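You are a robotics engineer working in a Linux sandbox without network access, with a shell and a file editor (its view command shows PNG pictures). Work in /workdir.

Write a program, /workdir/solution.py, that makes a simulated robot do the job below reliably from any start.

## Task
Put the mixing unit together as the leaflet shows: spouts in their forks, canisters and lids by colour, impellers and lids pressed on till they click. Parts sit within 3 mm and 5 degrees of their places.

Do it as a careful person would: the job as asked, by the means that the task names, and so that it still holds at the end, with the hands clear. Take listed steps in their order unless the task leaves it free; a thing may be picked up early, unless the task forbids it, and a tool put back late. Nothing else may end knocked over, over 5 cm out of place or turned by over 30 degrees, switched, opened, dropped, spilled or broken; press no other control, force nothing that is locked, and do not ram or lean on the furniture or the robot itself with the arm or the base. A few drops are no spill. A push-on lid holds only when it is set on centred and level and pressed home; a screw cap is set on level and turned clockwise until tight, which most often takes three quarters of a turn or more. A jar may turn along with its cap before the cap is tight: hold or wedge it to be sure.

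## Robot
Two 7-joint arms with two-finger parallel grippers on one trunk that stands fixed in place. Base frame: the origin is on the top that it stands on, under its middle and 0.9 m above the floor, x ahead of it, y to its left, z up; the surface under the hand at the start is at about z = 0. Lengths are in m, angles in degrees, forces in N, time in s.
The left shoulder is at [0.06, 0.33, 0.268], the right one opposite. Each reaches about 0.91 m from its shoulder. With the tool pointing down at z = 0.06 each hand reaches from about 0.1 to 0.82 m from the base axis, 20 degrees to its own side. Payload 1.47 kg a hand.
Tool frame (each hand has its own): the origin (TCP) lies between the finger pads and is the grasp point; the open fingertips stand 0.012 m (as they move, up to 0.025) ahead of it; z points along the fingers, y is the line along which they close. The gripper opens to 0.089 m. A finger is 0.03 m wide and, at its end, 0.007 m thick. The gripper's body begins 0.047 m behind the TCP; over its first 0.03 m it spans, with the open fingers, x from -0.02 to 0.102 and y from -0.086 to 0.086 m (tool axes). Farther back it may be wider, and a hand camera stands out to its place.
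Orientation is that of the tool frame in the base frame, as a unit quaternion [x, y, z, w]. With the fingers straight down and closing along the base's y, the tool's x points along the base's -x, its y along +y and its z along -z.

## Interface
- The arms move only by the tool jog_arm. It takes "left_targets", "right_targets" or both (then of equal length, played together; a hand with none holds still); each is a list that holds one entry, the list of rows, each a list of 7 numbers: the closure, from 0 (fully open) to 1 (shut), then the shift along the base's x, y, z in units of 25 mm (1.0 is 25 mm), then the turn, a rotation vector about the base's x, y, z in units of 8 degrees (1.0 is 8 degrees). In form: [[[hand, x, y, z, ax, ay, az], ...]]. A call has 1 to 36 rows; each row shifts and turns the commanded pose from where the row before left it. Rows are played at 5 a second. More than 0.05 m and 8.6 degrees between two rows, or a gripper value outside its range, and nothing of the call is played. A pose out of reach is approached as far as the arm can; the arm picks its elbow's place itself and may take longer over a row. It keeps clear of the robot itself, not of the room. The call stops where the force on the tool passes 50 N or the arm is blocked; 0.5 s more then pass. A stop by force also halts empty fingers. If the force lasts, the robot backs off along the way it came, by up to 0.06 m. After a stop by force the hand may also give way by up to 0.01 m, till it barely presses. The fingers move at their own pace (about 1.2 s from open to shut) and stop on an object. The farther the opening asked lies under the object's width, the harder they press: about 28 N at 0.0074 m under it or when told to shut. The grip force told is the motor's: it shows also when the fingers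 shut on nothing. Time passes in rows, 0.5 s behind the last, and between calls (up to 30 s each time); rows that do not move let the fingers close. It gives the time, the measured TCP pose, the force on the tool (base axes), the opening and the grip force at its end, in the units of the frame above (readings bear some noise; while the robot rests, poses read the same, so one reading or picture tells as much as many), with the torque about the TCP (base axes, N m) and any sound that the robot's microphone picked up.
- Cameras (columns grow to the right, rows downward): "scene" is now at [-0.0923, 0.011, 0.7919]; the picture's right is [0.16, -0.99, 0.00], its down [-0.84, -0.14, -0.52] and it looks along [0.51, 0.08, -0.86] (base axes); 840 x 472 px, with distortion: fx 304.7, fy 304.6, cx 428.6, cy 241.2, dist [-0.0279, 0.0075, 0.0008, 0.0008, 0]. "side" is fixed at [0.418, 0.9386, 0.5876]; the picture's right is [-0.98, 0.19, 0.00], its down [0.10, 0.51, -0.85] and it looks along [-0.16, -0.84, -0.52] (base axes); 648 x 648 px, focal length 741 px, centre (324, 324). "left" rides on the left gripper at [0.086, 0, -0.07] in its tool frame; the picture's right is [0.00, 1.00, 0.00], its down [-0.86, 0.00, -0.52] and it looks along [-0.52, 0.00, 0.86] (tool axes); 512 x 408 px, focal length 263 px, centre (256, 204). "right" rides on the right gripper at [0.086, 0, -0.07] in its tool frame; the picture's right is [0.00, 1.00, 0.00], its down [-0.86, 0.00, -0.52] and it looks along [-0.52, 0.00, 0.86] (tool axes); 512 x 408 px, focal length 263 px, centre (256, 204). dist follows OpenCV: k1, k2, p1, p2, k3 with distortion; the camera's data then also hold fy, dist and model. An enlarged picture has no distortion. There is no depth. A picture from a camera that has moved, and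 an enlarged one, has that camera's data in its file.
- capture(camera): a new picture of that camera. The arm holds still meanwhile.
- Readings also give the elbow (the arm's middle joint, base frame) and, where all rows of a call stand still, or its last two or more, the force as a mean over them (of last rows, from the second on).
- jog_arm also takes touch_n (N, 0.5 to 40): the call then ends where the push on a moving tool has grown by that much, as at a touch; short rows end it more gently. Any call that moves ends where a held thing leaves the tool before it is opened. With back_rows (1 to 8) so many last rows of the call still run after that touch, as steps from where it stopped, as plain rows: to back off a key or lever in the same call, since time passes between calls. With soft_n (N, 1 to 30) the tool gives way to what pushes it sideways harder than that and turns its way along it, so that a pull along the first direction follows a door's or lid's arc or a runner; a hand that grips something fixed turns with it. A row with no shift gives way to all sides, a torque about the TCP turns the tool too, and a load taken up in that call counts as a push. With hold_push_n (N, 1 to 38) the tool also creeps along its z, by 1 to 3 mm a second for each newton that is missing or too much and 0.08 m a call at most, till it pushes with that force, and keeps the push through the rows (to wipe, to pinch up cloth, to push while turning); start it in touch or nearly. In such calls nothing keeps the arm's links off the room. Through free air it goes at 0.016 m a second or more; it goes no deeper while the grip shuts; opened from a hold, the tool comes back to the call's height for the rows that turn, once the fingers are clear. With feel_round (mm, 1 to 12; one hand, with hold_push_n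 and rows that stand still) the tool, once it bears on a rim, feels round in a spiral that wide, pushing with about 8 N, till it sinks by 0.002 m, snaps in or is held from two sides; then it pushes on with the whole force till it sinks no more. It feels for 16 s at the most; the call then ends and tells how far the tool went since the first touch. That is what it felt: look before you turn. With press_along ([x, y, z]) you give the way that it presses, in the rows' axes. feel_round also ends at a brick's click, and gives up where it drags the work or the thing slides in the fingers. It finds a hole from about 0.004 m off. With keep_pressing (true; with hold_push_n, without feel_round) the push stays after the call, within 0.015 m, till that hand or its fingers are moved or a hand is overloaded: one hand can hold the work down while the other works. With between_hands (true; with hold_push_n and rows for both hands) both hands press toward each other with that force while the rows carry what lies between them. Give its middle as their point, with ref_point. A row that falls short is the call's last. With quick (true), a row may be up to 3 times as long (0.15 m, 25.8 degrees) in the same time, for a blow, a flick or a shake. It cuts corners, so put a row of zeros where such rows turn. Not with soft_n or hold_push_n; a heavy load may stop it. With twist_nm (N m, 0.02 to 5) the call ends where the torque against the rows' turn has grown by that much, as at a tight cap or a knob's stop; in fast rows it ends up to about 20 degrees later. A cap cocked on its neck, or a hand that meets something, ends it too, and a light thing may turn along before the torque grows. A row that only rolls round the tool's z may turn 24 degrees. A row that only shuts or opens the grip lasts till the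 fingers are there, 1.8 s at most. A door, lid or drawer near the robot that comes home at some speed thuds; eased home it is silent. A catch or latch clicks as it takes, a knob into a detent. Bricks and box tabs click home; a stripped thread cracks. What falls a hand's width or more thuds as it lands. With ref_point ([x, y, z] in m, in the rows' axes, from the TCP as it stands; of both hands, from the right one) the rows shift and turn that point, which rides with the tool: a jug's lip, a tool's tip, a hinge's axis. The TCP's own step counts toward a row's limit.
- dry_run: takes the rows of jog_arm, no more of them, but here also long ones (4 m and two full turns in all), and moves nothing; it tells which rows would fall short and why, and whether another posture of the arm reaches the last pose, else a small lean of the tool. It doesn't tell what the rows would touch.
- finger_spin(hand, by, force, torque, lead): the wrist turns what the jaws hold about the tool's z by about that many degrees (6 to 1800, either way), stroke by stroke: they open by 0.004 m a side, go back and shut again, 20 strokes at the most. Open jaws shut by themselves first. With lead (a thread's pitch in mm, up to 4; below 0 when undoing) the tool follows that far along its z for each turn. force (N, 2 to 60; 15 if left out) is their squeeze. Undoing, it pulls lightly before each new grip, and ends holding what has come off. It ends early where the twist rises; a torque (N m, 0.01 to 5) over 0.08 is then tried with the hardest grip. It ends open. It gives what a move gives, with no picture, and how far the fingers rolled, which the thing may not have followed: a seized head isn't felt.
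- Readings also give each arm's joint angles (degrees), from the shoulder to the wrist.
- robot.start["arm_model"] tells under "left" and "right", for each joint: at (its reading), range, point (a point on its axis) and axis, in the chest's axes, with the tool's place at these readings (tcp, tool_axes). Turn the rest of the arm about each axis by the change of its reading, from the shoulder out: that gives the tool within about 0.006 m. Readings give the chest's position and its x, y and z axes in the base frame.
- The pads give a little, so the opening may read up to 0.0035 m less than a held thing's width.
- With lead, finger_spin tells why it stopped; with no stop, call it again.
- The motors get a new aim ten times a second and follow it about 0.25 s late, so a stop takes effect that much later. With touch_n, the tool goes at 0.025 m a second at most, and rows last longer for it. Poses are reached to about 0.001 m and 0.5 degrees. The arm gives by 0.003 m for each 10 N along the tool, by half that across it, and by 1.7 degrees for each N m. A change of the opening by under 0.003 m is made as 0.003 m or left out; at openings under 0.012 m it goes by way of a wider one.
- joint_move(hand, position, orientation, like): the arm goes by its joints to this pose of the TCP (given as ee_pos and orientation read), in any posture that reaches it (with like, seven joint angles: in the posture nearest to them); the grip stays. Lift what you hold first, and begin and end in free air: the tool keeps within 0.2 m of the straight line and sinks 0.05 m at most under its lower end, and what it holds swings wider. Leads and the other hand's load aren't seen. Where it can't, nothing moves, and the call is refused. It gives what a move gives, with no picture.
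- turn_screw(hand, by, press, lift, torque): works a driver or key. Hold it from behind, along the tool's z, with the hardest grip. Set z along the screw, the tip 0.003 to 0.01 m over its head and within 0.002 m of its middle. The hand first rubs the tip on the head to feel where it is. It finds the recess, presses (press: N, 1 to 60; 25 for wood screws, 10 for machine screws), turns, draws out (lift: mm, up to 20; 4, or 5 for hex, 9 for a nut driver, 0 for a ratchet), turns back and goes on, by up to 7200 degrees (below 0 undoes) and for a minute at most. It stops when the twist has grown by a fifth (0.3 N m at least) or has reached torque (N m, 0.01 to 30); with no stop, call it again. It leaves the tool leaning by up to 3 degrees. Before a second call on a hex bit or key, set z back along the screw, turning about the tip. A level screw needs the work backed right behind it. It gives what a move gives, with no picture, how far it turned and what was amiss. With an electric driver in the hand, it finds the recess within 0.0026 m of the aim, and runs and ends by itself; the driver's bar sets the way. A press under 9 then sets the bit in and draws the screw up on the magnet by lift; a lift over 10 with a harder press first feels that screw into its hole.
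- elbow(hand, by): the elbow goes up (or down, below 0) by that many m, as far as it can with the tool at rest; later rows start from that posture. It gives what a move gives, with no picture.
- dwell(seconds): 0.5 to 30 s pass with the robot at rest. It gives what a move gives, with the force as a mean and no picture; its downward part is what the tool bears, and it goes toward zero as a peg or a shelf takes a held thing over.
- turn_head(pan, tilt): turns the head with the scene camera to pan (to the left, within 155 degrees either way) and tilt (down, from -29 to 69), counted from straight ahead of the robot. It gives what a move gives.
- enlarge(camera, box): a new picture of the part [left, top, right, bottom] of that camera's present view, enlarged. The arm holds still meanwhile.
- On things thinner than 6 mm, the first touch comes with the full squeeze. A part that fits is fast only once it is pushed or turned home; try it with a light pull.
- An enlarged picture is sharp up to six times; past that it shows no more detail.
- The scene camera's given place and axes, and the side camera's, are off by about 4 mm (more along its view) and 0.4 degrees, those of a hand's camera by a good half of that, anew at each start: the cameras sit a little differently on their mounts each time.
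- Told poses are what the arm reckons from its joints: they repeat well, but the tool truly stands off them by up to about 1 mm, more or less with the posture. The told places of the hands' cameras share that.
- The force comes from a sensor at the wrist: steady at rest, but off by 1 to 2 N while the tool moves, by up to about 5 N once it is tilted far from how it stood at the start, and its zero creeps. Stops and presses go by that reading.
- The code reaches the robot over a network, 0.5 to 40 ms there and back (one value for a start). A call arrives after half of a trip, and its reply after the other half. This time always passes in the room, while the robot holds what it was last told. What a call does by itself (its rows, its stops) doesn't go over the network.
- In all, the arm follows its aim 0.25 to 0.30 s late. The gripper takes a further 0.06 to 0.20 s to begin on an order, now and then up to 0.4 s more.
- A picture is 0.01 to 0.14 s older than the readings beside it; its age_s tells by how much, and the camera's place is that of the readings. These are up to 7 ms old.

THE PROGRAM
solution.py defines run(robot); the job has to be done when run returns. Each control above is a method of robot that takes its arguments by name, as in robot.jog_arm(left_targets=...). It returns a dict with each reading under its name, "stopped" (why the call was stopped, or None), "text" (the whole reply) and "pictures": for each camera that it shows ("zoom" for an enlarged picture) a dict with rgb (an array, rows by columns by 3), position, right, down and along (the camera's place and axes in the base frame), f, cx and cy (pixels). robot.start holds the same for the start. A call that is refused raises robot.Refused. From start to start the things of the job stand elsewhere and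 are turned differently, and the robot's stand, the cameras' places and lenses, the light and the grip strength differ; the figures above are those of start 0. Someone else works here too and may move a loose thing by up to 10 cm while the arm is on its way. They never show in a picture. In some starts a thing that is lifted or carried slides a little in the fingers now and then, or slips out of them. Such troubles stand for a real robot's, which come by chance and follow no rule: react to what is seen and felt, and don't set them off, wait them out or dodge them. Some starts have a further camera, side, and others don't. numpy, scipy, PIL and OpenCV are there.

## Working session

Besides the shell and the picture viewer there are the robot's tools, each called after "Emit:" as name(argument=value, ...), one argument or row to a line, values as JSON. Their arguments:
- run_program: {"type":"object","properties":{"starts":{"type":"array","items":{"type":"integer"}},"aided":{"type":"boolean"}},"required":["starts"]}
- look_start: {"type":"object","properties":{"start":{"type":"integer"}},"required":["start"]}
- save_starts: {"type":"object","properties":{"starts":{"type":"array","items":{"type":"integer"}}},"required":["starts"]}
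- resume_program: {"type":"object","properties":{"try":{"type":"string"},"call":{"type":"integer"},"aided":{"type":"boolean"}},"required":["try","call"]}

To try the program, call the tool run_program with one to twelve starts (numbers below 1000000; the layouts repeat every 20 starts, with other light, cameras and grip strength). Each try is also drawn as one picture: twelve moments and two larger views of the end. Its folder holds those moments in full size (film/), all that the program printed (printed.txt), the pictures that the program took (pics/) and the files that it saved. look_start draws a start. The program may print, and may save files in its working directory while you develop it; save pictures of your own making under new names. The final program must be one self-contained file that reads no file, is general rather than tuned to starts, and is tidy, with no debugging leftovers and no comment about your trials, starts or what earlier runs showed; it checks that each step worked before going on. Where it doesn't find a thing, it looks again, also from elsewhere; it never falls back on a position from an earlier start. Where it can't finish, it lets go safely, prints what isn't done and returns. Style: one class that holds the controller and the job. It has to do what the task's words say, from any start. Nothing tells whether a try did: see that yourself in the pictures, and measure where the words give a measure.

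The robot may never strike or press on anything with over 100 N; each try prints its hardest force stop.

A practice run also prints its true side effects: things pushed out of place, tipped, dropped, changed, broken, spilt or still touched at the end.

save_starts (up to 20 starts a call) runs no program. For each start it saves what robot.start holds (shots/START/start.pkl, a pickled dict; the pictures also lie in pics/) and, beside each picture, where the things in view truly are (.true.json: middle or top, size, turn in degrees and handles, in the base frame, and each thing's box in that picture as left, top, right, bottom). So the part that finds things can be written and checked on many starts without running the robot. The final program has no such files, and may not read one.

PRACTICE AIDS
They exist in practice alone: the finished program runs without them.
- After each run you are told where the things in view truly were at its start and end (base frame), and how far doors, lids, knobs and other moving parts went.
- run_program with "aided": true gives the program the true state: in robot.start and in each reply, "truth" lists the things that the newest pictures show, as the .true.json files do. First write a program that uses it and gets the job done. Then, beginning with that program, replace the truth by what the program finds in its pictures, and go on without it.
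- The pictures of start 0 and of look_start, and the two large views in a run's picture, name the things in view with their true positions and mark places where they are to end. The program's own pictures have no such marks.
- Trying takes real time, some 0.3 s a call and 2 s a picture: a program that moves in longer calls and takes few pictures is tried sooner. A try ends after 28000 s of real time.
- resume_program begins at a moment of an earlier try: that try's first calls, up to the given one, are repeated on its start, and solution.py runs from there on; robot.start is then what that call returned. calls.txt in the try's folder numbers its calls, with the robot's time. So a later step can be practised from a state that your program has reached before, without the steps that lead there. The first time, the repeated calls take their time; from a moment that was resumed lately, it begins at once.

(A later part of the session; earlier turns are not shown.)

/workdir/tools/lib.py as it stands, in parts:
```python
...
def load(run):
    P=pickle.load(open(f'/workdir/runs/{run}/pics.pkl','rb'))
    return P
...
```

Emit:
run_program(
  starts=[152,153,154,155,156,157,158,159,161,164,166,167],
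)

```text
start 152: the program ran to its end; ended at 988 s after 388 calls; force stops 0; side effects: mx tea is still touched; picture: runs/051_start152/film.png
truly, at the start (base frame, m): mixer chassis middle [0.27, 0.11, 0.063], turned -90.0 degrees; mixer drip pan middle [0.195, 0.36, 0.014], turned -90.0 degrees; blue whipper chamber middle [0.198, -0.063, 0.025], turned -176.0 degrees; white mixer funnel middle [0.293, -0.075, 0.023], turned -90.0 degrees; black steam cover middle [0.38, -0.075, 0.012], turned -90.0 degrees; green tea canister middle [0.331, 0.38, 0.039], turned -90.0 degrees; blue whipper chamber middle [0.204, -0.165, 0.025], turned -90.0 degrees; white mixer funnel middle [0.293, -0.162, 0.023], turned -90.0 degrees; black steam cover middle [0.38, -0.162, 0.012], turned -90.0 degrees; brown coffee canister middle [0.331, 0.293, 0.039], turned -90.0 degrees; red impeller middle [0.216, -0.272, 0.015], turned -19.0 degrees; green canister lid middle [0.346, -0.246, 0.012], turned 117.0 degrees; red impeller middle [0.265, -0.247, 0.015], turned -90.0 degrees; brown canister lid middle [0.339, 0.484, 0.012], turned -96.0 degrees; mixing unit leaflet middle [0.555, -0.18, 0.133], turned -90.0 degrees; yellow draining tray middle [0.28, -0.16, 0.006], turned -90.0 degrees
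truly, at the end (base frame, m): mixer chassis middle [0.27, 0.11, 0.063], turned -90.0 degrees; mixer drip pan middle [0.183, 0.11, 0.018], turned 90.0 degrees; blue whipper chamber middle [0.231, 0.061, 0.061], turned -90.0 degrees; white mixer funnel middle [0.252, 0.062, 0.093], turned 70.0 degrees; black steam cover middle [0.253, 0.063, 0.114], turned 70.0 degrees; green tea canister middle [0.247, -0.165, 0.085], turned -61.0 degrees; blue whipper chamber middle [0.231, 0.16, 0.061], turned -90.0 degrees; white mixer funnel middle [0.252, 0.16, 0.093], turned 76.0 degrees; black steam cover middle [0.252, 0.161, 0.114], turned 50.0 degrees; brown coffee canister middle [0.321, 0.298, 0.039], turned -91.0 degrees; red impeller middle [0.252, 0.06, 0.059], turned 142.0 degrees; green canister lid middle [0.346, -0.246, 0.012], turned 117.0 degrees; red impeller middle [0.252, 0.16, 0.059], turned 90.0 degrees; brown canister lid middle [0.339, 0.484, 0.012], turned -96.0 degrees; yellow draining tray middle [0.28, -0.16, 0.006], turned -90.0 degrees; mixing unit leaflet middle [0.555, -0.18, 0.133], turned -90.0 degrees
tea canister: it slipped out of the fingers
tea canister: stopped in row 32 (left hand): the arm was blocked (forearm on something outside); the commanded pose is now the measured one
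tea canister: stopped in row 32 (left hand): the arm was blocked (forearm on something outside); the commanded pose is now the measured one
tea canister: stopped in row 33 (left hand): the arm was blocked (forearm on something outside); the commanded pose is now the measured one
tea canister: stopped in row 33 (left hand): the arm was blocked (forearm on something outside); the commanded pose is now the measured one
tea canister: stopped in row 32 (left hand): the arm was blocked (forearm on something outside); the commanded pose is now the measured one
tea canister: stopped in row 31 (left hand): the arm was blocked (forearm on something outside); the commanded pose is now the measured one
tea canister: stopped in row 32 (left hand): the arm was blocked (forearm on something outside); the commanded pose is now the measured one
tea canister: stopped in row 32 (left hand): the arm was blocked (forearm on something outside); the commanded pose is now the measured one
tea canister: stopped in row 30 (left hand): the arm was blocked (forearm on something outside); the commanded pose is now the measured one
Not mounted: tea canister, coffee canister, tea lid, coffee lid
The hand is not clear: stopped in row 11 (left hand): the arm was blocked (forearm on something outside); the commanded pose is now the measured one

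start 153: the program ran to its end; ended at 666 s after 437 calls; force stops 0; side effects: none; picture: runs/051_start153/film.png
truly, at the start (base frame, m): mixer chassis middle [0.27, 0.06, 0.063], turned -90.0 degrees; mixer drip pan middle [0.166, 0.308, 0.014], turned 87.0 degrees; blue whipper chamber middle [0.176, -0.107, 0.025], turned -114.0 degrees; white mixer funnel middle [0.293, -0.125, 0.023], turned -90.0 degrees; black steam cover middle [0.38, -0.125, 0.012], turned -90.0 degrees; green tea canister middle [0.331, 0.33, 0.039], turned -90.0 degrees; blue whipper chamber middle [0.204, -0.215, 0.025], turned -90.0 degrees; white mixer funnel middle [0.293, -0.212, 0.023], turned -90.0 degrees; black steam cover middle [0.38, -0.212, 0.012], turned -90.0 degrees; brown coffee canister middle [0.331, 0.243, 0.039], turned -90.0 degrees; red impeller middle [0.152, -0.297, 0.015], turned -61.0 degrees; green canister lid middle [0.36, -0.3, 0.012], turned -90.0 degrees; red impeller middle [0.24, -0.292, 0.015], turned 165.0 degrees; brown canister lid middle [0.277, 0.417, 0.012], turned -51.0 degrees; mixing unit leaflet middle [0.555, -0.23, 0.133], turned -90.0 degrees; yellow draining tray middle [0.28, -0.21, 0.006], turned -90.0 degrees
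truly, at the end (base frame, m): mixer chassis middle [0.27, 0.06, 0.063], turned -90.0 degrees; mixer drip pan middle [0.182, 0.06, 0.018], turned 90.0 degrees; blue whipper chamber middle [0.231, 0.01, 0.061], turned -91.0 degrees; white mixer funnel middle [0.253, 0.011, 0.093], turned -30.0 degrees; black steam cover middle [0.254, 0.11, 0.114], turned 19.0 degrees; green tea canister middle [0.309, 0.11, 0.151], turned -90.0 degrees; blue whipper chamber middle [0.232, 0.111, 0.061], turned -91.0 degrees; white mixer funnel middle [0.254, 0.111, 0.093], turned 74.0 degrees; black steam cover middle [0.254, 0.011, 0.114], turned 95.0 degrees; brown coffee canister middle [0.31, 0.01, 0.151], turned -90.0 degrees; red impeller middle [0.252, 0.01, 0.059], turned 49.0 degrees; green canister lid middle [0.333, 0.11, 0.188], turned 90.0 degrees; red impeller middle [0.252, 0.11, 0.059], turned 25.0 degrees; brown canister lid middle [0.334, 0.01, 0.188], turned 90.0 degrees; chai jug middle [0.25, 0.641, 0.05], turned 90.0 degrees; sugar cube middle [0.243, 0.786, 0.01], turned 90.0 degrees
tea impeller: the arm fell short
coffee canister: something is in the fingers' way

start 154: the program ran to its end; ended at 608 s after 382 calls; force stops 0; side effects: none; picture: runs/051_start154/film.png
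truly, at the start (base frame, m): mixer chassis middle [0.32, 0.06, 0.063], turned -90.0 degrees; mixer drip pan middle [0.245, 0.31, 0.014], turned -90.0 degrees; blue whipper chamber middle [0.208, -0.111, 0.025], turned -137.0 degrees; white mixer funnel middle [0.353, -0.121, 0.023], turned 81.0 degrees; black steam cover middle [0.439, -0.108, 0.012], turned -173.0 degrees; green tea canister middle [0.381, 0.33, 0.039], turned -90.0 degrees; blue whipper chamber middle [0.208, -0.223, 0.025], turned -174.0 degrees; white mixer funnel middle [0.343, -0.212, 0.023], turned -90.0 degrees; black steam cover middle [0.43, -0.212, 0.012], turned -90.0 degrees; brown coffee canister middle [0.366, 0.229, 0.039], turned -87.0 degrees; red impeller middle [0.221, -0.313, 0.015], turned 84.0 degrees; green canister lid middle [0.41, -0.3, 0.012], turned -90.0 degrees; red impeller middle [0.315, -0.297, 0.015], turned -90.0 degrees; brown canister lid middle [0.405, 0.417, 0.012], turned -90.0 degrees; mixing unit leaflet middle [0.605, -0.23, 0.133], turned -90.0 degrees; yellow draining tray middle [0.33, -0.21, 0.006], turned -90.0 degrees
truly, at the end (base frame, m): mixer chassis middle [0.32, 0.06, 0.063], turned -90.0 degrees; mixer drip pan middle [0.232, 0.06, 0.018], turned 90.0 degrees; blue whipper chamber middle [0.282, 0.111, 0.061], turned -90.0 degrees; white mixer funnel middle [0.302, 0.01, 0.093], turned -129.0 degrees; black steam cover middle [0.303, 0.111, 0.114], turned -44.0 degrees; green tea canister middle [0.36, 0.111, 0.151], turned -90.0 degrees; blue whipper chamber middle [0.282, 0.01, 0.061], turned -89.0 degrees; white mixer funnel middle [0.303, 0.111, 0.093], turned 20.0 degrees; black steam cover middle [0.302, 0.01, 0.114], turned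 91.0 degrees; brown coffee canister middle [0.36, 0.009, 0.151], turned -90.0 degrees; red impeller middle [0.302, 0.01, 0.059], turned -106.0 degrees; green canister lid middle [0.384, 0.111, 0.188], turned 90.0 degrees; red impeller middle [0.302, 0.11, 0.059], turned 90.0 degrees; brown canister lid middle [0.384, 0.009, 0.188], turned 90.0 degrees; chai jug middle [0.3, 0.641, 0.05], turned 90.0 degrees; sugar cube middle [0.293, 0.786, 0.01], turned 90.0 degrees

start 155: the program ran to its end; ended at 604 s after 384 calls; force stops 0; side effects: none; picture: runs/051_start155/film.png
truly, at the start (base frame, m): mixer chassis middle [0.32, 0.06, 0.063], turned -90.0 degrees; mixer drip pan middle [0.245, 0.31, 0.014], turned -90.0 degrees; blue whipper chamber middle [0.254, -0.13, 0.025], turned -90.0 degrees; white mixer funnel middle [0.343, -0.125, 0.023], turned -90.0 degrees; black steam cover middle [0.43, -0.125, 0.012], turned -90.0 degrees; green tea canister middle [0.381, 0.33, 0.039], turned -90.0 degrees; blue whipper chamber middle [0.254, -0.215, 0.025], turned -90.0 degrees; white mixer funnel middle [0.347, -0.219, 0.023], turned 106.0 degrees; black steam cover middle [0.43, -0.212, 0.012], turned -90.0 degrees; brown coffee canister middle [0.379, 0.24, 0.039], turned 69.0 degrees; red impeller middle [0.258, -0.318, 0.015], turned -79.0 degrees; green canister lid middle [0.41, -0.3, 0.012], turned -90.0 degrees; red impeller middle [0.315, -0.297, 0.015], turned -90.0 degrees; brown canister lid middle [0.405, 0.417, 0.012], turned -90.0 degrees; yellow draining tray middle [0.33, -0.21, 0.006], turned -90.0 degrees; samosa middle [0.57, 0.115, 0.032], turned 90.0 degrees
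truly, at the end (base frame, m): mixer chassis middle [0.32, 0.06, 0.063], turned -90.0 degrees; mixer drip pan middle [0.232, 0.06, 0.018], turned 90.0 degrees; blue whipper chamber middle [0.281, 0.01, 0.061], turned -90.0 degrees; white mixer funnel middle [0.302, 0.01, 0.093], turned 71.0 degrees; black steam cover middle [0.303, 0.11, 0.114], turned 70.0 degrees; green tea canister middle [0.36, 0.111, 0.151], turned -90.0 degrees; blue whipper chamber middle [0.282, 0.11, 0.061], turned -91.0 degrees; white mixer funnel middle [0.302, 0.11, 0.093], turned -143.0 degrees; black steam cover middle [0.303, 0.011, 0.114], turned 90.0 degrees; brown coffee canister middle [0.359, 0.009, 0.151], turned -90.0 degrees; red impeller middle [0.302, 0.01, 0.059], turned -149.0 degrees; green canister lid middle [0.384, 0.111, 0.188], turned 90.0 degrees; red impeller middle [0.302, 0.11, 0.059], turned 90.0 degrees; brown canister lid middle [0.384, 0.009, 0.188], turned 90.0 degrees; chai jug middle [0.3, 0.641, 0.05], turned 90.0 degrees; sugar cube middle [0.293, 0.786, 0.01], turned 90.0 degrees

start 156: the program ran to its end; ended at 739 s after 470 calls; force stops 0; side effects: none; picture: runs/051_start156/film.png
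truly, at the start (base frame, m): mixer chassis middle [0.27, 0.16, 0.063], turned -90.0 degrees; mixer drip pan middle [0.184, 0.432, 0.014], turned -90.0 degrees; blue whipper chamber middle [0.204, -0.03, 0.025], turned -90.0 degrees; white mixer funnel middle [0.293, -0.025, 0.023], turned -90.0 degrees; black steam cover middle [0.38, -0.025, 0.012], turned -90.0 degrees; green tea canister middle [0.33, 0.43, 0.039], turned -90.0 degrees; blue whipper chamber middle [0.204, -0.115, 0.025], turned -90.0 degrees; white mixer funnel middle [0.293, -0.112, 0.023], turned -90.0 degrees; black steam cover middle [0.38, -0.112, 0.012], turned -90.0 degrees; brown coffee canister middle [0.331, 0.343, 0.039], turned -90.0 degrees; red impeller middle [0.19, -0.197, 0.015], turned -90.0 degrees; green canister lid middle [0.36, -0.2, 0.012], turned -90.0 degrees; red impeller middle [0.265, -0.197, 0.015], turned -90.0 degrees; brown canister lid middle [0.355, 0.517, 0.012], turned -90.0 degrees; chutney bowl middle [0.54, 0.39, 0.019], turned -180.0 degrees; samosa middle [0.52, 0.215, 0.032], turned 90.0 degrees
truly, at the end (base frame, m): mixer chassis middle [0.27, 0.16, 0.063], turned -90.0 degrees; mixer drip pan middle [0.182, 0.161, 0.018], turned 90.0 degrees; blue whipper chamber middle [0.231, 0.109, 0.061], turned -90.0 degrees; white mixer funnel middle [0.253, 0.11, 0.093], turned 70.0 degrees; black steam cover middle [0.251, 0.211, 0.114], turned 70.0 degrees; green tea canister middle [0.309, 0.21, 0.151], turned -90.0 degrees; blue whipper chamber middle [0.231, 0.21, 0.061], turned -90.0 degrees; white mixer funnel middle [0.251, 0.211, 0.093], turned 71.0 degrees; black steam cover middle [0.252, 0.109, 0.114], turned 90.0 degrees; brown coffee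 canister middle [0.31, 0.11, 0.151], turned -90.0 degrees; red impeller middle [0.252, 0.21, 0.059], turned 120.0 degrees; green canister lid middle [0.334, 0.21, 0.188], turned 90.0 degrees; red impeller middle [0.252, 0.11, 0.059], turned 90.0 degrees; brown canister lid middle [0.334, 0.11, 0.188], turned 90.0 degrees; chai jug middle [0.25, 0.741, 0.05], turned 90.0 degrees; chai glass middle [0.476, 0.676, 0.048], turned 90.0 degrees
survey: the chassis is not where it was
survey: the arm fell short
survey: the chassis is not where it was
survey: the arm fell short
pan: something is in the fingers' way

start 157: the program ran to its end; ended at 610 s after 395 calls; force stops 1, the hardest at 50 N; side effects: none; picture: runs/051_start157/film.png
truly, at the start (base frame, m): mixer chassis middle [0.32, 0.11, 0.063], turned -90.0 degrees; mixer drip pan middle [0.245, 0.36, 0.014], turned -90.0 degrees; blue whipper chamber middle [0.254, -0.08, 0.025], turned -90.0 degrees; white mixer funnel middle [0.343, -0.075, 0.023], turned -90.0 degrees; black steam cover middle [0.43, -0.075, 0.012], turned -90.0 degrees; green tea canister middle [0.381, 0.38, 0.039], turned -90.0 degrees; blue whipper chamber middle [0.216, -0.183, 0.025], turned -96.0 degrees; white mixer funnel middle [0.343, -0.162, 0.023], turned -90.0 degrees; black steam cover middle [0.43, -0.162, 0.012], turned -90.0 degrees; brown coffee canister middle [0.381, 0.293, 0.039], turned -90.0 degrees; red impeller middle [0.24, -0.247, 0.015], turned -90.0 degrees; green canister lid middle [0.41, -0.25, 0.012], turned -90.0 degrees; red impeller middle [0.315, -0.247, 0.015], turned -90.0 degrees; brown canister lid middle [0.405, 0.467, 0.012], turned -90.0 degrees; samosa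 middle [0.57, 0.165, 0.032], turned 90.0 degrees; snack plate middle [0.6, 0.165, 0.011], turned -180.0 degrees
truly, at the end (base frame, m): mixer chassis middle [0.32, 0.11, 0.063], turned -90.0 degrees; mixer drip pan middle [0.232, 0.11, 0.018], turned -90.0 degrees; blue whipper chamber middle [0.282, 0.161, 0.061], turned -90.0 degrees; white mixer funnel middle [0.301, 0.062, 0.093], turned -50.0 degrees; black steam cover middle [0.302, 0.16, 0.114], turned 75.0 degrees; green tea canister middle [0.36, 0.16, 0.151], turned -90.0 degrees; blue whipper chamber middle [0.281, 0.061, 0.061], turned -90.0 degrees; white mixer funnel middle [0.302, 0.161, 0.093], turned 15.0 degrees; black steam cover middle [0.301, 0.062, 0.114], turned 90.0 degrees; brown coffee canister middle [0.36, 0.06, 0.151], turned -90.0 degrees; red impeller middle [0.302, 0.16, 0.059], turned -121.0 degrees; green canister lid middle [0.385, 0.16, 0.188], turned 90.0 degrees; red impeller middle [0.302, 0.06, 0.059], turned 89.0 degrees; brown canister lid middle [0.385, 0.06, 0.188], turned 90.0 degrees; chai jug middle [0.3, 0.691, 0.05], turned 90.0 degrees; sugar cube middle [0.293, 0.836, 0.01], turned 90.0 degrees
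pan: stopped in row 1 (left hand): the force on the tool passed its limit at 50 N (the readings are from after the stop); the commanded pose is now the measured one

start 158: the program ran to its end; ended at 641 s after 388 calls; force stops 0; side effects: none; picture: runs/051_start158/film.png
truly, at the start (base frame, m): mixer chassis middle [0.27, 0.11, 0.063], turned -90.0 degrees; mixer drip pan middle [0.195, 0.36, 0.014], turned -90.0 degrees; blue whipper chamber middle [0.204, -0.08, 0.025], turned -90.0 degrees; white mixer funnel middle [0.293, -0.075, 0.023], turned -90.0 degrees; black steam cover middle [0.38, -0.075, 0.012], turned -90.0 degrees; green tea canister middle [0.331, 0.38, 0.039], turned -90.0 degrees; blue whipper chamber middle [0.204, -0.165, 0.025], turned -90.0 degrees; white mixer funnel middle [0.301, -0.148, 0.023], turned 173.0 degrees; black steam cover middle [0.396, -0.157, 0.012], turned 122.0 degrees; brown coffee canister middle [0.356, 0.297, 0.039], turned 92.0 degrees; red impeller middle [0.172, -0.248, 0.015], turned -75.0 degrees; green canister lid middle [0.36, -0.25, 0.012], turned -90.0 degrees; red impeller middle [0.25, -0.262, 0.015], turned -53.0 degrees; brown canister lid middle [0.355, 0.467, 0.012], turned -90.0 degrees; samosa middle [0.52, 0.165, 0.032], turned 90.0 degrees; mixing unit leaflet middle [0.555, -0.18, 0.133], turned -90.0 degrees
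truly, at the end (base frame, m): mixer chassis middle [0.27, 0.11, 0.063], turned -90.0 degrees; mixer drip pan middle [0.182, 0.11, 0.018], turned 90.0 degrees; blue whipper chamber middle [0.231, 0.06, 0.061], turned -90.0 degrees; white mixer funnel middle [0.251, 0.06, 0.093], turned 70.0 degrees; black steam cover middle [0.251, 0.158, 0.114], turned 57.0 degrees; green tea canister middle [0.309, 0.159, 0.151], turned -90.0 degrees; blue whipper chamber middle [0.231, 0.16, 0.061], turned -91.0 degrees; white mixer funnel middle [0.251, 0.158, 0.093], turned 59.0 degrees; black steam cover middle [0.252, 0.06, 0.114], turned -129.0 degrees; brown coffee canister middle [0.31, 0.06, 0.151], turned -90.0 degrees; red impeller middle [0.252, 0.06, 0.059], turned 110.0 degrees; green canister lid middle [0.333, 0.16, 0.188], turned 90.0 degrees; red impeller middle [0.252, 0.16, 0.059], turned -148.0 degrees; brown canister lid middle [0.334, 0.06, 0.188], turned 90.0 degrees; chai jug middle [0.25, 0.691, 0.05], turned 90.0 degrees; sugar cube middle [0.243, 0.836, 0.01], turned 90.0 degrees

start 159: the program ran to its end; ended at 614 s after 388 calls; force stops 0; side effects: none; picture: runs/051_start159/film.png
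truly, at the start (base frame, m): mixer chassis middle [0.27, 0.06, 0.063], turned -90.0 degrees; mixer drip pan middle [0.185, 0.377, 0.014], turned -97.0 degrees; blue whipper chamber middle [0.194, -0.118, 0.025], turned -36.0 degrees; white mixer funnel middle [0.293, -0.125, 0.023], turned -90.0 degrees; black steam cover middle [0.393, -0.122, 0.012], turned 173.0 degrees; green tea canister middle [0.331, 0.33, 0.039], turned -90.0 degrees; blue whipper chamber middle [0.204, -0.215, 0.025], turned -90.0 degrees; white mixer funnel middle [0.293, -0.212, 0.023], turned -90.0 degrees; black steam cover middle [0.384, -0.229, 0.012], turned 84.0 degrees; brown coffee canister middle [0.331, 0.243, 0.039], turned -90.0 degrees; red impeller middle [0.15, -0.273, 0.015], turned 136.0 degrees; green canister lid middle [0.36, -0.3, 0.012], turned -90.0 degrees; red impeller middle [0.232, -0.306, 0.015], turned -66.0 degrees; brown canister lid middle [0.316, 0.431, 0.012], turned 81.0 degrees; samosa middle [0.52, 0.115, 0.032], turned 90.0 degrees; mixing unit leaflet middle [0.555, -0.23, 0.133], turned -90.0 degrees
truly, at the end (base frame, m): mixer chassis middle [0.27, 0.06, 0.063], turned -90.0 degrees; mixer drip pan middle [0.182, 0.06, 0.018], turned -90.0 degrees; blue whipper chamber middle [0.232, 0.01, 0.061], turned -90.0 degrees; white mixer funnel middle [0.253, 0.01, 0.093], turned 71.0 degrees; black steam cover middle [0.253, 0.01, 0.114], turned -37.0 degrees; green tea canister middle [0.31, 0.111, 0.151], turned -90.0 degrees; blue whipper chamber middle [0.231, 0.11, 0.061], turned -90.0 degrees; white mixer funnel middle [0.252, 0.11, 0.093], turned 70.0 degrees; black steam cover middle [0.252, 0.111, 0.114], turned -157.0 degrees; brown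 coffee canister middle [0.31, 0.01, 0.151], turned -90.0 degrees; red impeller middle [0.252, 0.01, 0.059], turned -74.0 degrees; green canister lid middle [0.334, 0.111, 0.188], turned 90.0 degrees; red impeller middle [0.252, 0.11, 0.059], turned 104.0 degrees; brown canister lid middle [0.335, 0.01, 0.188], turned -90.0 degrees; chai jug middle [0.25, 0.641, 0.05], turned 90.0 degrees; sugar cube middle [0.243, 0.786, 0.01], turned 90.0 degrees

start 161: the program ran to its end; ended at 740 s after 438 calls; force stops 0; side effects: none; picture: runs/051_start161/film.png
truly, at the start (base frame, m): mixer chassis middle [0.32, 0.06, 0.063], turned -90.0 degrees; mixer drip pan middle [0.245, 0.31, 0.014], turned -90.0 degrees; blue whipper chamber middle [0.254, -0.13, 0.025], turned -90.0 degrees; white mixer funnel middle [0.343, -0.125, 0.023], turned -90.0 degrees; black steam cover middle [0.429, -0.112, 0.012], turned -27.0 degrees; green tea canister middle [0.381, 0.33, 0.039], turned -90.0 degrees; blue whipper chamber middle [0.231, -0.196, 0.025], turned 85.0 degrees; white mixer funnel middle [0.334, -0.22, 0.023], turned -2.0 degrees; black steam cover middle [0.43, -0.212, 0.012], turned -90.0 degrees; brown coffee canister middle [0.381, 0.243, 0.039], turned -90.0 degrees; red impeller middle [0.199, -0.3, 0.015], turned -113.0 degrees; green canister lid middle [0.41, -0.3, 0.012], turned -90.0 degrees; red impeller middle [0.319, -0.312, 0.015], turned 11.0 degrees; brown canister lid middle [0.367, 0.423, 0.012], turned 117.0 degrees; yellow draining tray middle [0.33, -0.21, 0.006], turned -90.0 degrees; mixing unit leaflet middle [0.605, -0.23, 0.133], turned -90.0 degrees
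truly, at the end (base frame, m): mixer chassis middle [0.32, 0.06, 0.063], turned -90.0 degrees; mixer drip pan middle [0.232, 0.059, 0.018], turned 90.0 degrees; blue whipper chamber middle [0.282, 0.11, 0.061], turned -90.0 degrees; white mixer funnel middle [0.302, 0.01, 0.093], turned 70.0 degrees; black steam cover middle [0.302, 0.01, 0.114], turned 103.0 degrees; green tea canister middle [0.36, 0.11, 0.151], turned -90.0 degrees; blue whipper chamber middle [0.281, 0.009, 0.061], turned -90.0 degrees; white mixer funnel middle [0.302, 0.11, 0.093], turned 160.0 degrees; black steam cover middle [0.303, 0.11, 0.114], turned 90.0 degrees; brown coffee canister middle [0.36, 0.01, 0.151], turned -90.0 degrees; red impeller middle [0.302, 0.01, 0.059], turned 57.0 degrees; green canister lid middle [0.385, 0.11, 0.188], turned 90.0 degrees; red impeller middle [0.302, 0.11, 0.059], turned -169.0 degrees; brown canister lid middle [0.385, 0.01, 0.188], turned -90.0 degrees; chai jug middle [0.3, 0.641, 0.05], turned 90.0 degrees; sugar cube middle [0.293, 0.786, 0.01], turned 90.0 degrees
tea funnel: it is not on its seat

start 164: the program ran to its end; ended at 606 s after 386 calls; force stops 0; side effects: none; picture: runs/051_start164/film.png
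truly, at the start (base frame, m): mixer chassis middle [0.27, 0.11, 0.063], turned -90.0 degrees; mixer drip pan middle [0.195, 0.36, 0.014], turned -90.0 degrees; blue whipper chamber middle [0.202, -0.075, 0.025], turned 170.0 degrees; white mixer funnel middle [0.293, -0.075, 0.023], turned -90.0 degrees; black steam cover middle [0.38, -0.075, 0.012], turned -90.0 degrees; green tea canister middle [0.335, 0.378, 0.039], turned 106.0 degrees; blue whipper chamber middle [0.204, -0.165, 0.025], turned -90.0 degrees; white mixer funnel middle [0.293, -0.162, 0.023], turned -90.0 degrees; black steam cover middle [0.38, -0.162, 0.012], turned -90.0 degrees; brown coffee canister middle [0.331, 0.293, 0.039], turned -90.0 degrees; red impeller middle [0.19, -0.247, 0.015], turned -90.0 degrees; green canister lid middle [0.36, -0.25, 0.012], turned -90.0 degrees; red impeller middle [0.265, -0.247, 0.015], turned -90.0 degrees; brown canister lid middle [0.355, 0.467, 0.012], turned -90.0 degrees; mixing unit leaflet middle [0.555, -0.18, 0.133], turned -90.0 degrees; yellow draining tray middle [0.28, -0.16, 0.006], turned -90.0 degrees
truly, at the end (base frame, m): mixer chassis middle [0.27, 0.11, 0.063], turned -90.0 degrees; mixer drip pan middle [0.182, 0.111, 0.018], turned 90.0 degrees; blue whipper chamber middle [0.231, 0.061, 0.061], turned -90.0 degrees; white mixer funnel middle [0.252, 0.06, 0.093], turned -30.0 degrees; black steam cover middle [0.252, 0.06, 0.114], turned 20.0 degrees; green tea canister middle [0.309, 0.16, 0.151], turned -90.0 degrees; blue whipper chamber middle [0.231, 0.16, 0.061], turned -90.0 degrees; white mixer funnel middle [0.252, 0.16, 0.093], turned 20.0 degrees; black steam cover middle [0.253, 0.16, 0.114], turned 71.0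 degrees; brown coffee canister middle [0.31, 0.06, 0.151], turned -90.0 degrees; red impeller middle [0.252, 0.06, 0.059], turned 90.0 degrees; green canister lid middle [0.333, 0.16, 0.188], turned 90.0 degrees; red impeller middle [0.252, 0.16, 0.059], turned 180.0 degrees; brown canister lid middle [0.334, 0.06, 0.188], turned 90.0 degrees; chai jug middle [0.25, 0.691, 0.05], turned 90.0 degrees; sugar cube middle [0.243, 0.836, 0.01], turned 90.0 degrees

start 166: the program ran to its end; ended at 665 s after 407 calls; force stops 0; side effects: none; picture: runs/051_start166/film.png
truly, at the start (base frame, m): mixer chassis middle [0.27, 0.06, 0.063], turned -90.0 degrees; mixer drip pan middle [0.196, 0.374, 0.014], turned -70.0 degrees; blue whipper chamber middle [0.15, -0.117, 0.025], turned -125.0 degrees; white mixer funnel middle [0.293, -0.125, 0.023], turned -90.0 degrees; black steam cover middle [0.368, -0.137, 0.012], turned -91.0 degrees; green tea canister middle [0.331, 0.33, 0.039], turned -90.0 degrees; blue whipper chamber middle [0.182, -0.217, 0.025], turned -68.0 degrees; white mixer funnel middle [0.293, -0.212, 0.023], turned -90.0 degrees; black steam cover middle [0.38, -0.212, 0.012], turned -90.0 degrees; brown coffee canister middle [0.331, 0.243, 0.039], turned -90.0 degrees; red impeller middle [0.205, -0.307, 0.015], turned -173.0 degrees; green canister lid middle [0.341, -0.3, 0.012], turned -3.0 degrees; red impeller middle [0.265, -0.297, 0.015], turned -90.0 degrees; brown canister lid middle [0.355, 0.417, 0.012], turned -90.0 degrees; mixing unit leaflet middle [0.555, -0.23, 0.133], turned -90.0 degrees; yellow draining tray middle [0.28, -0.21, 0.006], turned -90.0 degrees
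truly, at the end (base frame, m): mixer chassis middle [0.27, 0.06, 0.063], turned -90.0 degrees; mixer drip pan middle [0.182, 0.06, 0.018], turned -90.0 degrees; blue whipper chamber middle [0.231, 0.01, 0.061], turned -90.0 degrees; white mixer funnel middle [0.252, 0.109, 0.093], turned -40.0 degrees; black steam cover middle [0.253, 0.011, 0.114], turned 89.0 degrees; green tea canister middle [0.31, 0.11, 0.151], turned -90.0 degrees; blue whipper chamber middle [0.232, 0.11, 0.061], turned -89.0 degrees; white mixer funnel middle [0.252, 0.01, 0.093], turned 20.0 degrees; black steam cover middle [0.252, 0.11, 0.114], turned 31.0 degrees; brown coffee canister middle [0.31, 0.009, 0.151], turned -90.0 degrees; red impeller middle [0.252, 0.11, 0.059], turned -4.0 degrees; green canister lid middle [0.334, 0.11, 0.188], turned 90.0 degrees; red impeller middle [0.252, 0.01, 0.059], turned -159.0 degrees; brown canister lid middle [0.334, 0.009, 0.188], turned 90.0 degrees; chai jug middle [0.25, 0.641, 0.05], turned 90.0 degrees; sugar cube middle [0.243, 0.786, 0.01], turned 90.0 degrees

start 167: the program ran to its end; ended at 643 s after 395 calls; force stops 0; side effects: none; picture: runs/051_start167/film.png
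truly, at the start (base frame, m): mixer chassis middle [0.27, 0.11, 0.063], turned -90.0 degrees; mixer drip pan middle [0.197, 0.404, 0.014], turned -85.0 degrees; blue whipper chamber middle [0.204, -0.08, 0.025], turned -90.0 degrees; white mixer funnel middle [0.293, -0.075, 0.023], turned -90.0 degrees; black steam cover middle [0.392, -0.059, 0.012], turned 166.0 degrees; green tea canister middle [0.33, 0.38, 0.039], turned -90.0 degrees; blue whipper chamber middle [0.204, -0.165, 0.025], turned -90.0 degrees; white mixer funnel middle [0.293, -0.162, 0.023], turned -90.0 degrees; black steam cover middle [0.38, -0.162, 0.012], turned -90.0 degrees; brown coffee canister middle [0.331, 0.293, 0.039], turned -90.0 degrees; red impeller middle [0.151, -0.254, 0.015], turned -95.0 degrees; green canister lid middle [0.36, -0.25, 0.012], turned -90.0 degrees; red impeller middle [0.265, -0.247, 0.015], turned -90.0 degrees; brown canister lid middle [0.326, 0.467, 0.012], turned -165.0 degrees; mixing unit leaflet middle [0.555, -0.18, 0.133], turned -90.0 degrees; yellow draining tray middle [0.28, -0.16, 0.006], turned -90.0 degrees
truly, at the end (base frame, m): mixer chassis middle [0.27, 0.11, 0.063], turned -90.0 degrees; mixer drip pan middle [0.182, 0.109, 0.018], turned 90.0 degrees; blue whipper chamber middle [0.232, 0.06, 0.061], turned -90.0 degrees; white mixer funnel middle [0.252, 0.061, 0.093], turned 70.0 degrees; black steam cover middle [0.252, 0.061, 0.114], turned -64.0 degrees; green tea canister middle [0.31, 0.161, 0.151], turned -90.0 degrees; blue whipper chamber middle [0.231, 0.16, 0.061], turned -90.0 degrees; white mixer funnel middle [0.252, 0.16, 0.093], turned 80.0 degrees; black steam cover middle [0.253, 0.16, 0.114], turned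 90.0 degrees; brown coffee canister middle [0.309, 0.059, 0.151], turned -90.0 degrees; red impeller middle [0.252, 0.06, 0.059], turned 45.0 degrees; green canister lid middle [0.335, 0.161, 0.188], turned 90.0 degrees; red impeller middle [0.252, 0.16, 0.059], turned -179.0 degrees; brown canister lid middle [0.333, 0.059, 0.188], turned -90.0 degrees; chai jug middle [0.25, 0.691, 0.05], turned 90.0 degrees; sugar cube middle [0.243, 0.836, 0.01], turned 90.0 degrees
```

```bash
cd /workdir; ls runs/051_start152; cut -c1-170 runs/051_start152/calls.txt | sed -n '285,390p'
```

```text
calls.txt
film
film.png
pics
printed.txt
solution.py
285 457.9 s dry_run
286 459.1 s jog_arm
287 459.1 s dry_run
288 462.7 s jog_arm
289 462.7 s enlarge
290 464.4 s dry_run
291 466.2 s jog_arm
292 466.2 s enlarge
293 466.3 s dry_run
294 469.6 s jog_arm
295 469.6 s enlarge
296 469.7 s dry_run
297 473.4 s jog_arm
298 473.5 s enlarge
299 473.5 s dry_run
300 477.3 s jog_arm
301 477.3 s enlarge
302 499.4 s dry_run
303 506.2 s jog_arm
304 506.2 s enlarge
305 506.2 s dry_run
306 510.0 s jog_arm
307 510.0 s enlarge
308 510.1 s dry_run
309 513.8 s jog_arm
310 513.8 s enlarge
311 535.3 s dry_run
312 541.7 s jog_arm
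313 541.7 s enlarge
314 541.8 s dry_run
315 545.5 s jog_arm
316 545.5 s enlarge
317 545.6 s dry_run
318 549.4 s jog_arm
319 549.4 s enlarge
320 555.8 s jog_arm
321 555.9 s dry_run
322 559.6 s jog_arm
323 559.6 s enlarge
324 562.7 s jog_arm
325 566.6 s jog_arm
326 566.6 s enlarge
327 569.4 s jog_arm
328 569.4 s enlarge
329 570.4 s dry_run
330 571.6 s jog_arm
331 601.6 s dry_run
332 606.6 s jog_arm
333 613.4 s jog_arm
334 613.4 s dry_run
335 614.5 s jog_arm
336 646.1 s elbow
337 646.1 s dry_run
338 647.5 s jog_arm
339 655.1 s jog_arm
340 655.1 s dry_run
341 656.2 s jog_arm
342 687.9 s elbow
343 687.9 s dry_run
344 689.3 s jog_arm
345 696.3 s jog_arm
346 696.3 s dry_run
347 697.5 s jog_arm
348 729.0 s elbow
349 729.0 s dry_run
350 730.4 s jog_arm
351 738.2 s jog_arm
352 738.2 s dry_run
353 739.4 s jog_arm
354 771.0 s elbow
355 771.0 s dry_run
356 772.4 s jog_arm
357 779.1 s jog_arm
358 779.1 s dry_run
359 780.3 s jog_arm
360 811.8 s elbow
361 811.8 s dry_run
362 813.2 s jog_arm
363 820.6 s jog_arm
364 820.6 s dry_run
365 821.8 s jog_arm
366 853.4 s elbow
367 853.5 s dry_run
368 854.8 s jog_arm
369 861.6 s jog_arm
370 861.6 s dry_run
371 862.8 s jog_arm
372 894.3 s elbow
373 894.4 s dry_run
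374 895.7 s jog_arm
375 902.5 s jog_arm
376 902.5 s dry_run
377 903.7 s jog_arm
378 935.2 s elbow
379 935.3 s dry_run
380 936.6 s jog_arm
381 943.1 s jog_arm
382 943.1 s dry_run
383 944.3 s jog_arm
384 975.9 s elbow
385 975.9 s dry_run
386 977.2 s jog_arm
387 984.9 s jog_arm
388 988.4 s jog_arm
```

View /workdir/runs/051_start152/film.png

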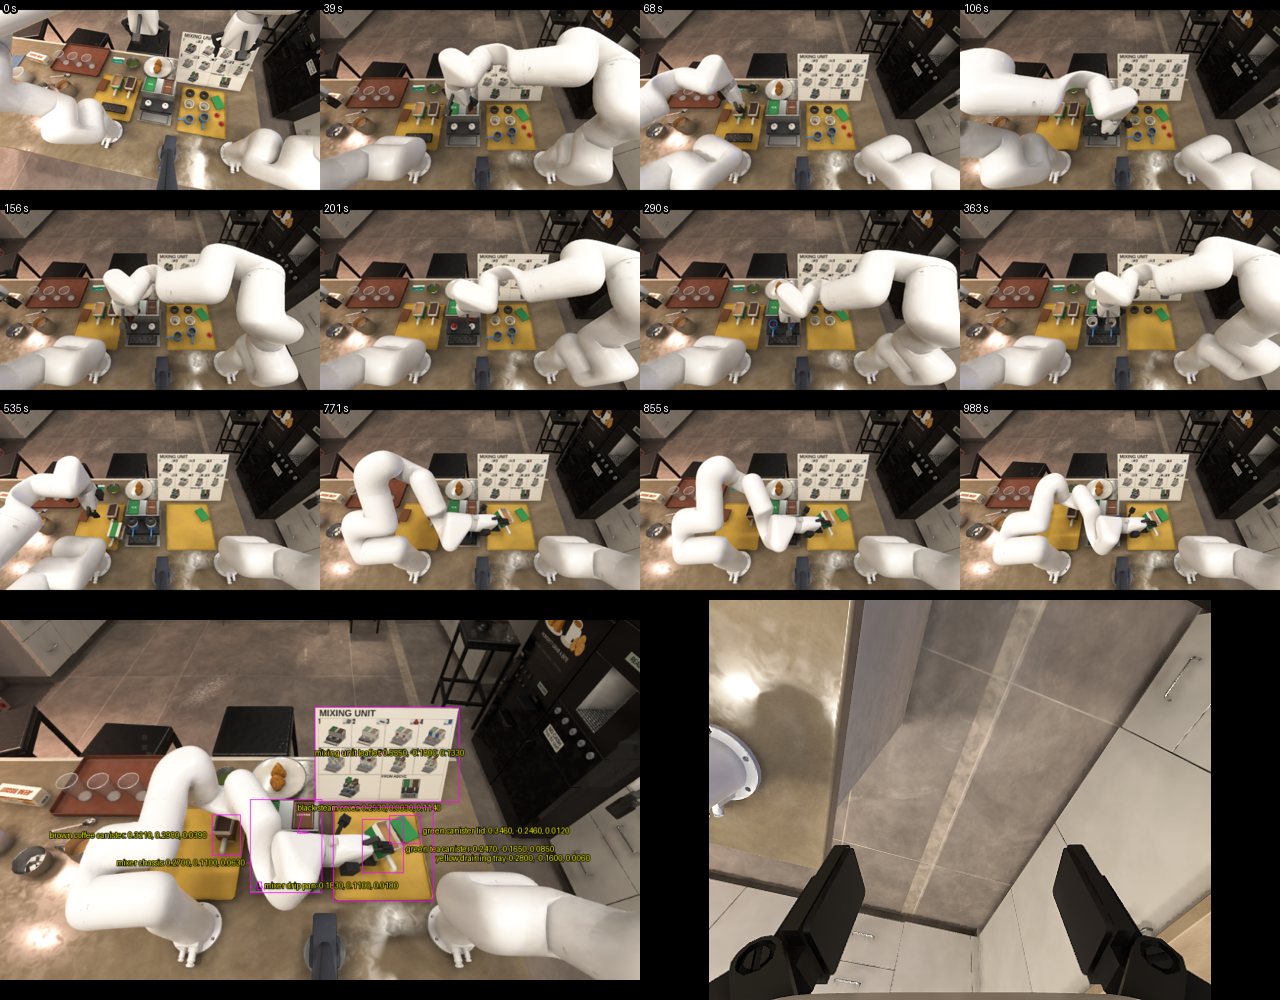

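```bash
cd /workdir && cat tools/mkresume.py; cat tools/scratch.py; cat tmp/lim.py; sed -n '36,75p' runs/051_start157/calls.txt | tr '\n' ';'; python3 -c "
import pickle
s=pickle.load(open('shots/0/start.pkl','rb')); print(s['arm_model']['left'])"
```

```text
# mkresume.py run "part name" [lost]: writes tmp/rh.py, a hook restoring the state at that part's mount (or first hunt); prints the call to resume at
from lib import *
r,name=sys.argv[1:3]; lost=len(sys.argv)>3; P=load(r)
k=[i for i,m in enumerate(P) if m['step']==('hunt ' if lost else 'approach ')+name][0]; m=P[k]
corr={h:[inverse(q['tool']@CAMERA)@q['pose'] for q in P if q['cam']==h][-1].tolist() for h in HANDS}
gains={q['cam']:q.get('gains',np.ones(3)).tolist() for q in P}
last=[f[2] for q in P[k:] for f in q['fits'] if f[0]==name][0]
open('/workdir/tmp/rh.py','w').write(f'''
def _resume(s):
    T={ {n:p.tolist() for n,p in m['things'].items()} }
    s.correction={{h:np.array(c) for h,c in {corr}.items()}}; s.gains={{h:np.array(c) for h,c in {gains}.items()}}
    for i in [s.chassis,s.leaflet,*s.parts]: i.pose=np.array(T[i.name]) if i.name in T else None
    k=[p.name for p in s.parts].index({name!r})
    for p in s.parts[:k]: p.mounted=True
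    s.parts[k].upset={lost}; s.parts[k].place=np.array({last[:3,3].tolist()})
    for h in HANDS: s.park(h)
    s.robot.turn_head(pan=0,tilt=56); s.note_trays(s.look('scene',spread=0.72))
    try:
        for p in s.parts[k:]: s.persist(lambda:s.mount(p),p)
    except RuntimeError: print('gave up')
    s.withdraw()
_Dev.run=_resume
''')
print('call',m['n'])

# ---- DEV: resume with all but the coffee lid mounted (state from scratch)
def _resume(s):
    s.chassis.pose=shift(*_CH[:2])@turn('z',_CH[2])
    for p in s.parts[:-1]: p.pose=p.below.pose@p.seat; p.mounted=True
    lid=s.parts[-1]; lid.upset=True; lid.place=apply(lid.below.pose,(0,0,.1))
    s.persist(s.overview)
    for h in HANDS:
        s.persist(lambda:s.calibrate(h)); s.gains[h]/=s.gains[h].mean()
    try: s.persist(lambda:s.mount(lid),lid,8)
    except RuntimeError: print('gave up')
    s.withdraw()
_Dev.run=_resume

class _Stop(Exception): pass
_loc0=_Dev.locate
def _locate(s,part):
    try: return _loc0(s,part)
    except RuntimeError:
        if s.attempt>=3: raise _Stop()
        raise
_Dev.locate=_locate
_hunt0=_Dev.hunt
def _hunt(s,part):
    for x in _hunt0(s,part):
        yield x
        if np.allclose(x[0],apply(s.chassis.pose,BETWEEN_CANISTERS)): return
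_Dev.hunt=_hunt
36 76.9 s jog_arm;37 76.9 s dry_run;38 81.8 s jog_arm;39 81.8 s enlarge;40 88.2 s jog_arm;41 90.2 s jog_arm;42 90.3 s dry_run;43 93.2 s jog_arm;44 93.2 s enlarge;45 95.8 s jog_arm;46 99.7 s jog_arm;47 99.7 s enlarge;48 101.6 s jog_arm;49 101.7 s enlarge;50 102.5 s dry_run;51 103.8 s jog_arm;52 105.4 s elbow;53 105.4 s dry_run;54 107.7 s jog_arm;55 107.7 s enlarge;56 115.8 s jog_arm;57 115.8 s enlarge;58 118.2 s jog_arm;59 119.8 s jog_arm;60 119.8 s dry_run;61 121.7 s jog_arm;62 121.7 s dry_run;63 123.0 s jog_arm;64 123.0 s enlarge;65 130.7 s jog_arm;66 130.7 s enlarge;67 133.2 s jog_arm;68 133.9 s jog_arm;69 135.3 s jog_arm;70 135.3 s dry_run;71 136.2 s jog_arm;72 136.3 s enlarge;73 138.6 s jog_arm;74 138.6 s dry_run;75 140.1 s jog_arm;{'at': [82.54, -24.78, -49.48, 120.01, -19.07, 77.47, -139.94], 'range': [[-175.0, 175.0], [-116.0, 118.0], [-175.0, 175.0], [-3.0, 181.0], [-175.0, 175.0], [-95.0, 178.0], [-175.0, 175.0]], 'point': [[0.06, 0.33, 0.0], [0.06, 0.33, 0.0], [0.0441, 0.4518, 0.2661], [0.0877, 0.4262, 0.2804], [0.3718, 0.2199, 0.2771], [0.3718, 0.2199, 0.2771], [0.4298, 0.171, 0.18]], 'axis': [[0.0, 0.0, -1.0], [0.9915, 0.1298, 0.0], [0.0544, -0.4155, -0.9079], [0.5547, 0.7687, -0.3186], [-0.7462, 0.6289, 0.2183], [0.6445, 0.7646, 0.0004], [0.0008, -0.0012, 1.0]], 'slides': [False, False, False, False, False, False, False], 'tcp': [0.4297, 0.1712, 0.0302], 'tool_axes': [[-1.0, 0.0012, 0.0008], [0.0012, 1.0, 0.0012], [-0.0008, 0.0012, -1.0]]}
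```

```bash
cd /workdir && cp solution.py tmp/solution_051.py && cat > tmp/probe.py <<'E'
def run(robot):
    s=robot.start
    for k,v in s.items():
        if k not in('pictures','text','arm_model','truth') and 'right' not in k and 'chest' not in k: print(k,v)
    r=robot.capture(camera='left')
    for t in r.get('truth',[]):
        if 'pan' in t['name'] or 'chassis' in t['name']: print(t)
E
cp tmp/probe.py solution.py
```

```text
(no output)
```

Emit:
resume_program(
  try="051_start157",
  call=58,
  aided=true,
)

```text
start 157: the program ran to its end; ended at 118 s after 1 calls; force stops 0; side effects: mx drip is still touched; picture: runs/052_start157/film.png
truly, at the start (base frame, m): mixer chassis middle [0.32, 0.11, 0.063], turned -90.0 degrees; mixer drip pan middle [0.245, 0.36, 0.014], turned -90.0 degrees; blue whipper chamber middle [0.254, -0.08, 0.025], turned -90.0 degrees; white mixer funnel middle [0.343, -0.075, 0.023], turned -90.0 degrees; black steam cover middle [0.43, -0.075, 0.012], turned -90.0 degrees; green tea canister middle [0.381, 0.38, 0.039], turned -90.0 degrees; blue whipper chamber middle [0.216, -0.183, 0.025], turned -96.0 degrees; white mixer funnel middle [0.343, -0.162, 0.023], turned -90.0 degrees; black steam cover middle [0.43, -0.162, 0.012], turned -90.0 degrees; brown coffee canister middle [0.381, 0.293, 0.039], turned -90.0 degrees; red impeller middle [0.24, -0.247, 0.015], turned -90.0 degrees; green canister lid middle [0.41, -0.25, 0.012], turned -90.0 degrees; red impeller middle [0.315, -0.247, 0.015], turned -90.0 degrees; brown canister lid middle [0.405, 0.467, 0.012], turned -90.0 degrees; samosa middle [0.57, 0.165, 0.032], turned 90.0 degrees; snack plate middle [0.6, 0.165, 0.011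], turned -180.0 degrees
truly, at the end (base frame, m): mixer chassis middle [0.32, 0.11, 0.063], turned -90.0 degrees; mixer drip pan middle [0.232, 0.11, 0.028], turned -90.0 degrees; blue whipper chamber middle [0.254, -0.08, 0.025], turned -90.0 degrees; white mixer funnel middle [0.343, -0.075, 0.023], turned -90.0 degrees; black steam cover middle [0.43, -0.075, 0.012], turned -90.0 degrees; green tea canister middle [0.381, 0.38, 0.039], turned -90.0 degrees; blue whipper chamber middle [0.216, -0.183, 0.025], turned -96.0 degrees; white mixer funnel middle [0.343, -0.162, 0.023], turned -90.0 degrees; black steam cover middle [0.43, -0.162, 0.012], turned -90.0 degrees; brown coffee canister middle [0.381, 0.293, 0.039], turned -90.0 degrees; red impeller middle [0.24, -0.247, 0.015], turned -90.0 degrees; green canister lid middle [0.41, -0.25, 0.012], turned -90.0 degrees; red impeller middle [0.315, -0.247, 0.015], turned -90.0 degrees; brown canister lid middle [0.405, 0.467, 0.012], turned -90.0 degrees; yellow draining tray middle [0.33, -0.16, 0.006], turned -90.0 degrees; yellow canister tray middle [0.33, 0.38, 0.006], turned -90.0 degrees
stopped None
time 118.2
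left_ee_pos [0.2321, 0.1079, 0.0566]
left_orientation [-0.701, 0.705, -0.076, -0.074]
left_wrist_force [0.3, -0.2, -0.4]
left_wrist_torque [0.03, 0.03, -0.01]
left_finger_gap 0.048
left_finger_force 27.3
left_joint angles [16.3, -24.5, 42.8, 170.5, 54.8, 28.0, -81.7]
left_elbow [-0.0329, 0.32, 0.5511]
left joints allow a turn about the tool's z of [180.0, -80.0]
head pan, tilt [0.1, 56.0]
{'name': 'mixer chassis', 'centre': [0.32, 0.11, 0.063], 'size': [0.196, 0.236, 0.125], 'yaw': -90.0, 'tilt': 0, 'foot_top_z': [0.0, 0.125]}
{'name': 'mixer drip pan', 'centre': [0.232, 0.11, 0.028], 'size': [0.15, 0.048, 0.02], 'yaw': -90.0, 'tilt': 0, 'foot_top_z': [0.017, 0.038]}
```

Emit:
resume_program(
  try="051_start157",
  call=59,
  aided=true,
)

```text
start 157: the program ran to its end; ended at 120 s after 1 calls; force stops 1, the hardest at 50 N; side effects: mx drip is still touched; mx chassis is still touched; picture: runs/053_start157/film.png
truly, at the start (base frame, m): mixer chassis middle [0.32, 0.11, 0.063], turned -90.0 degrees; mixer drip pan middle [0.245, 0.36, 0.014], turned -90.0 degrees; blue whipper chamber middle [0.254, -0.08, 0.025], turned -90.0 degrees; white mixer funnel middle [0.343, -0.075, 0.023], turned -90.0 degrees; black steam cover middle [0.43, -0.075, 0.012], turned -90.0 degrees; green tea canister middle [0.381, 0.38, 0.039], turned -90.0 degrees; blue whipper chamber middle [0.216, -0.183, 0.025], turned -96.0 degrees; white mixer funnel middle [0.343, -0.162, 0.023], turned -90.0 degrees; black steam cover middle [0.43, -0.162, 0.012], turned -90.0 degrees; brown coffee canister middle [0.381, 0.293, 0.039], turned -90.0 degrees; red impeller middle [0.24, -0.247, 0.015], turned -90.0 degrees; green canister lid middle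 [0.41, -0.25, 0.012], turned -90.0 degrees; red impeller middle [0.315, -0.247, 0.015], turned -90.0 degrees; brown canister lid middle [0.405, 0.467, 0.012], turned -90.0 degrees; samosa middle [0.57, 0.165, 0.032], turned 90.0 degrees; snack plate middle [0.6, 0.165, 0.011], turned -180.0 degrees
truly, at the end (base frame, m): mixer chassis middle [0.32, 0.11, 0.063], turned -90.0 degrees; mixer drip pan middle [0.232, 0.11, 0.027], turned -90.0 degrees; blue whipper chamber middle [0.254, -0.08, 0.025], turned -90.0 degrees; white mixer funnel middle [0.343, -0.075, 0.023], turned -90.0 degrees; black steam cover middle [0.43, -0.075, 0.012], turned -90.0 degrees; green tea canister middle [0.381, 0.38, 0.039], turned -90.0 degrees; blue whipper chamber middle [0.216, -0.183, 0.025], turned -96.0 degrees; white mixer funnel middle [0.343, -0.162, 0.023], turned -90.0 degrees; black steam cover middle [0.43, -0.162, 0.012], turned -90.0 degrees; brown coffee canister middle [0.381, 0.293, 0.039], turned -90.0 degrees; red impeller middle [0.24, -0.247, 0.015], turned -90.0 degrees; green canister lid middle [0.41, -0.25, 0.012], turned -90.0 degrees; red impeller middle [0.315, -0.247, 0.015], turned -90.0 degrees; brown canister lid middle [0.405, 0.467, 0.012], turned -90.0 degrees; yellow draining tray middle [0.33, -0.16, 0.006], turned -90.0 degrees; yellow canister tray middle [0.33, 0.38, 0.006], turned -90.0 degrees
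stopped stopped in row 1 (left hand): the force on the tool passed its limit at 50 N (the readings are from after the stop); the commanded pose is now the measured one
time 119.8
left_ee_pos [0.2317, 0.1081, 0.0556]
left_orientation [-0.701, 0.705, -0.075, -0.073]
left_wrist_force [-1.2, 1.7, 2.4]
left_wrist_torque [-0.04, -0.08, 0.04]
left_finger_gap 0.048
left_finger_force 27.3
left_joint angles [16.4, -24.2, 42.8, 170.5, 55.0, 27.7, -81.7]
left_elbow [-0.0319, 0.32, 0.5511]
left joints allow a turn about the tool's z of [180.0, -70.0]
head pan, tilt [0.1, 56.0]
stops so far 1, the hardest at 50 N
stopped in row 1 (left hand) the force on the tool passed its limit at 50 N (the readings are from after the stop); the commanded pose is now the measured one
{'name': 'mixer chassis', 'centre': [0.32, 0.11, 0.063], 'size': [0.196, 0.236, 0.125], 'yaw': -90.0, 'tilt': 0, 'foot_top_z': [0.0, 0.125]}
{'name': 'mixer drip pan', 'centre': [0.232, 0.11, 0.027], 'size': [0.15, 0.048, 0.02], 'yaw': -90.0, 'tilt': 0, 'foot_top_z': [0.016, 0.037]}
```

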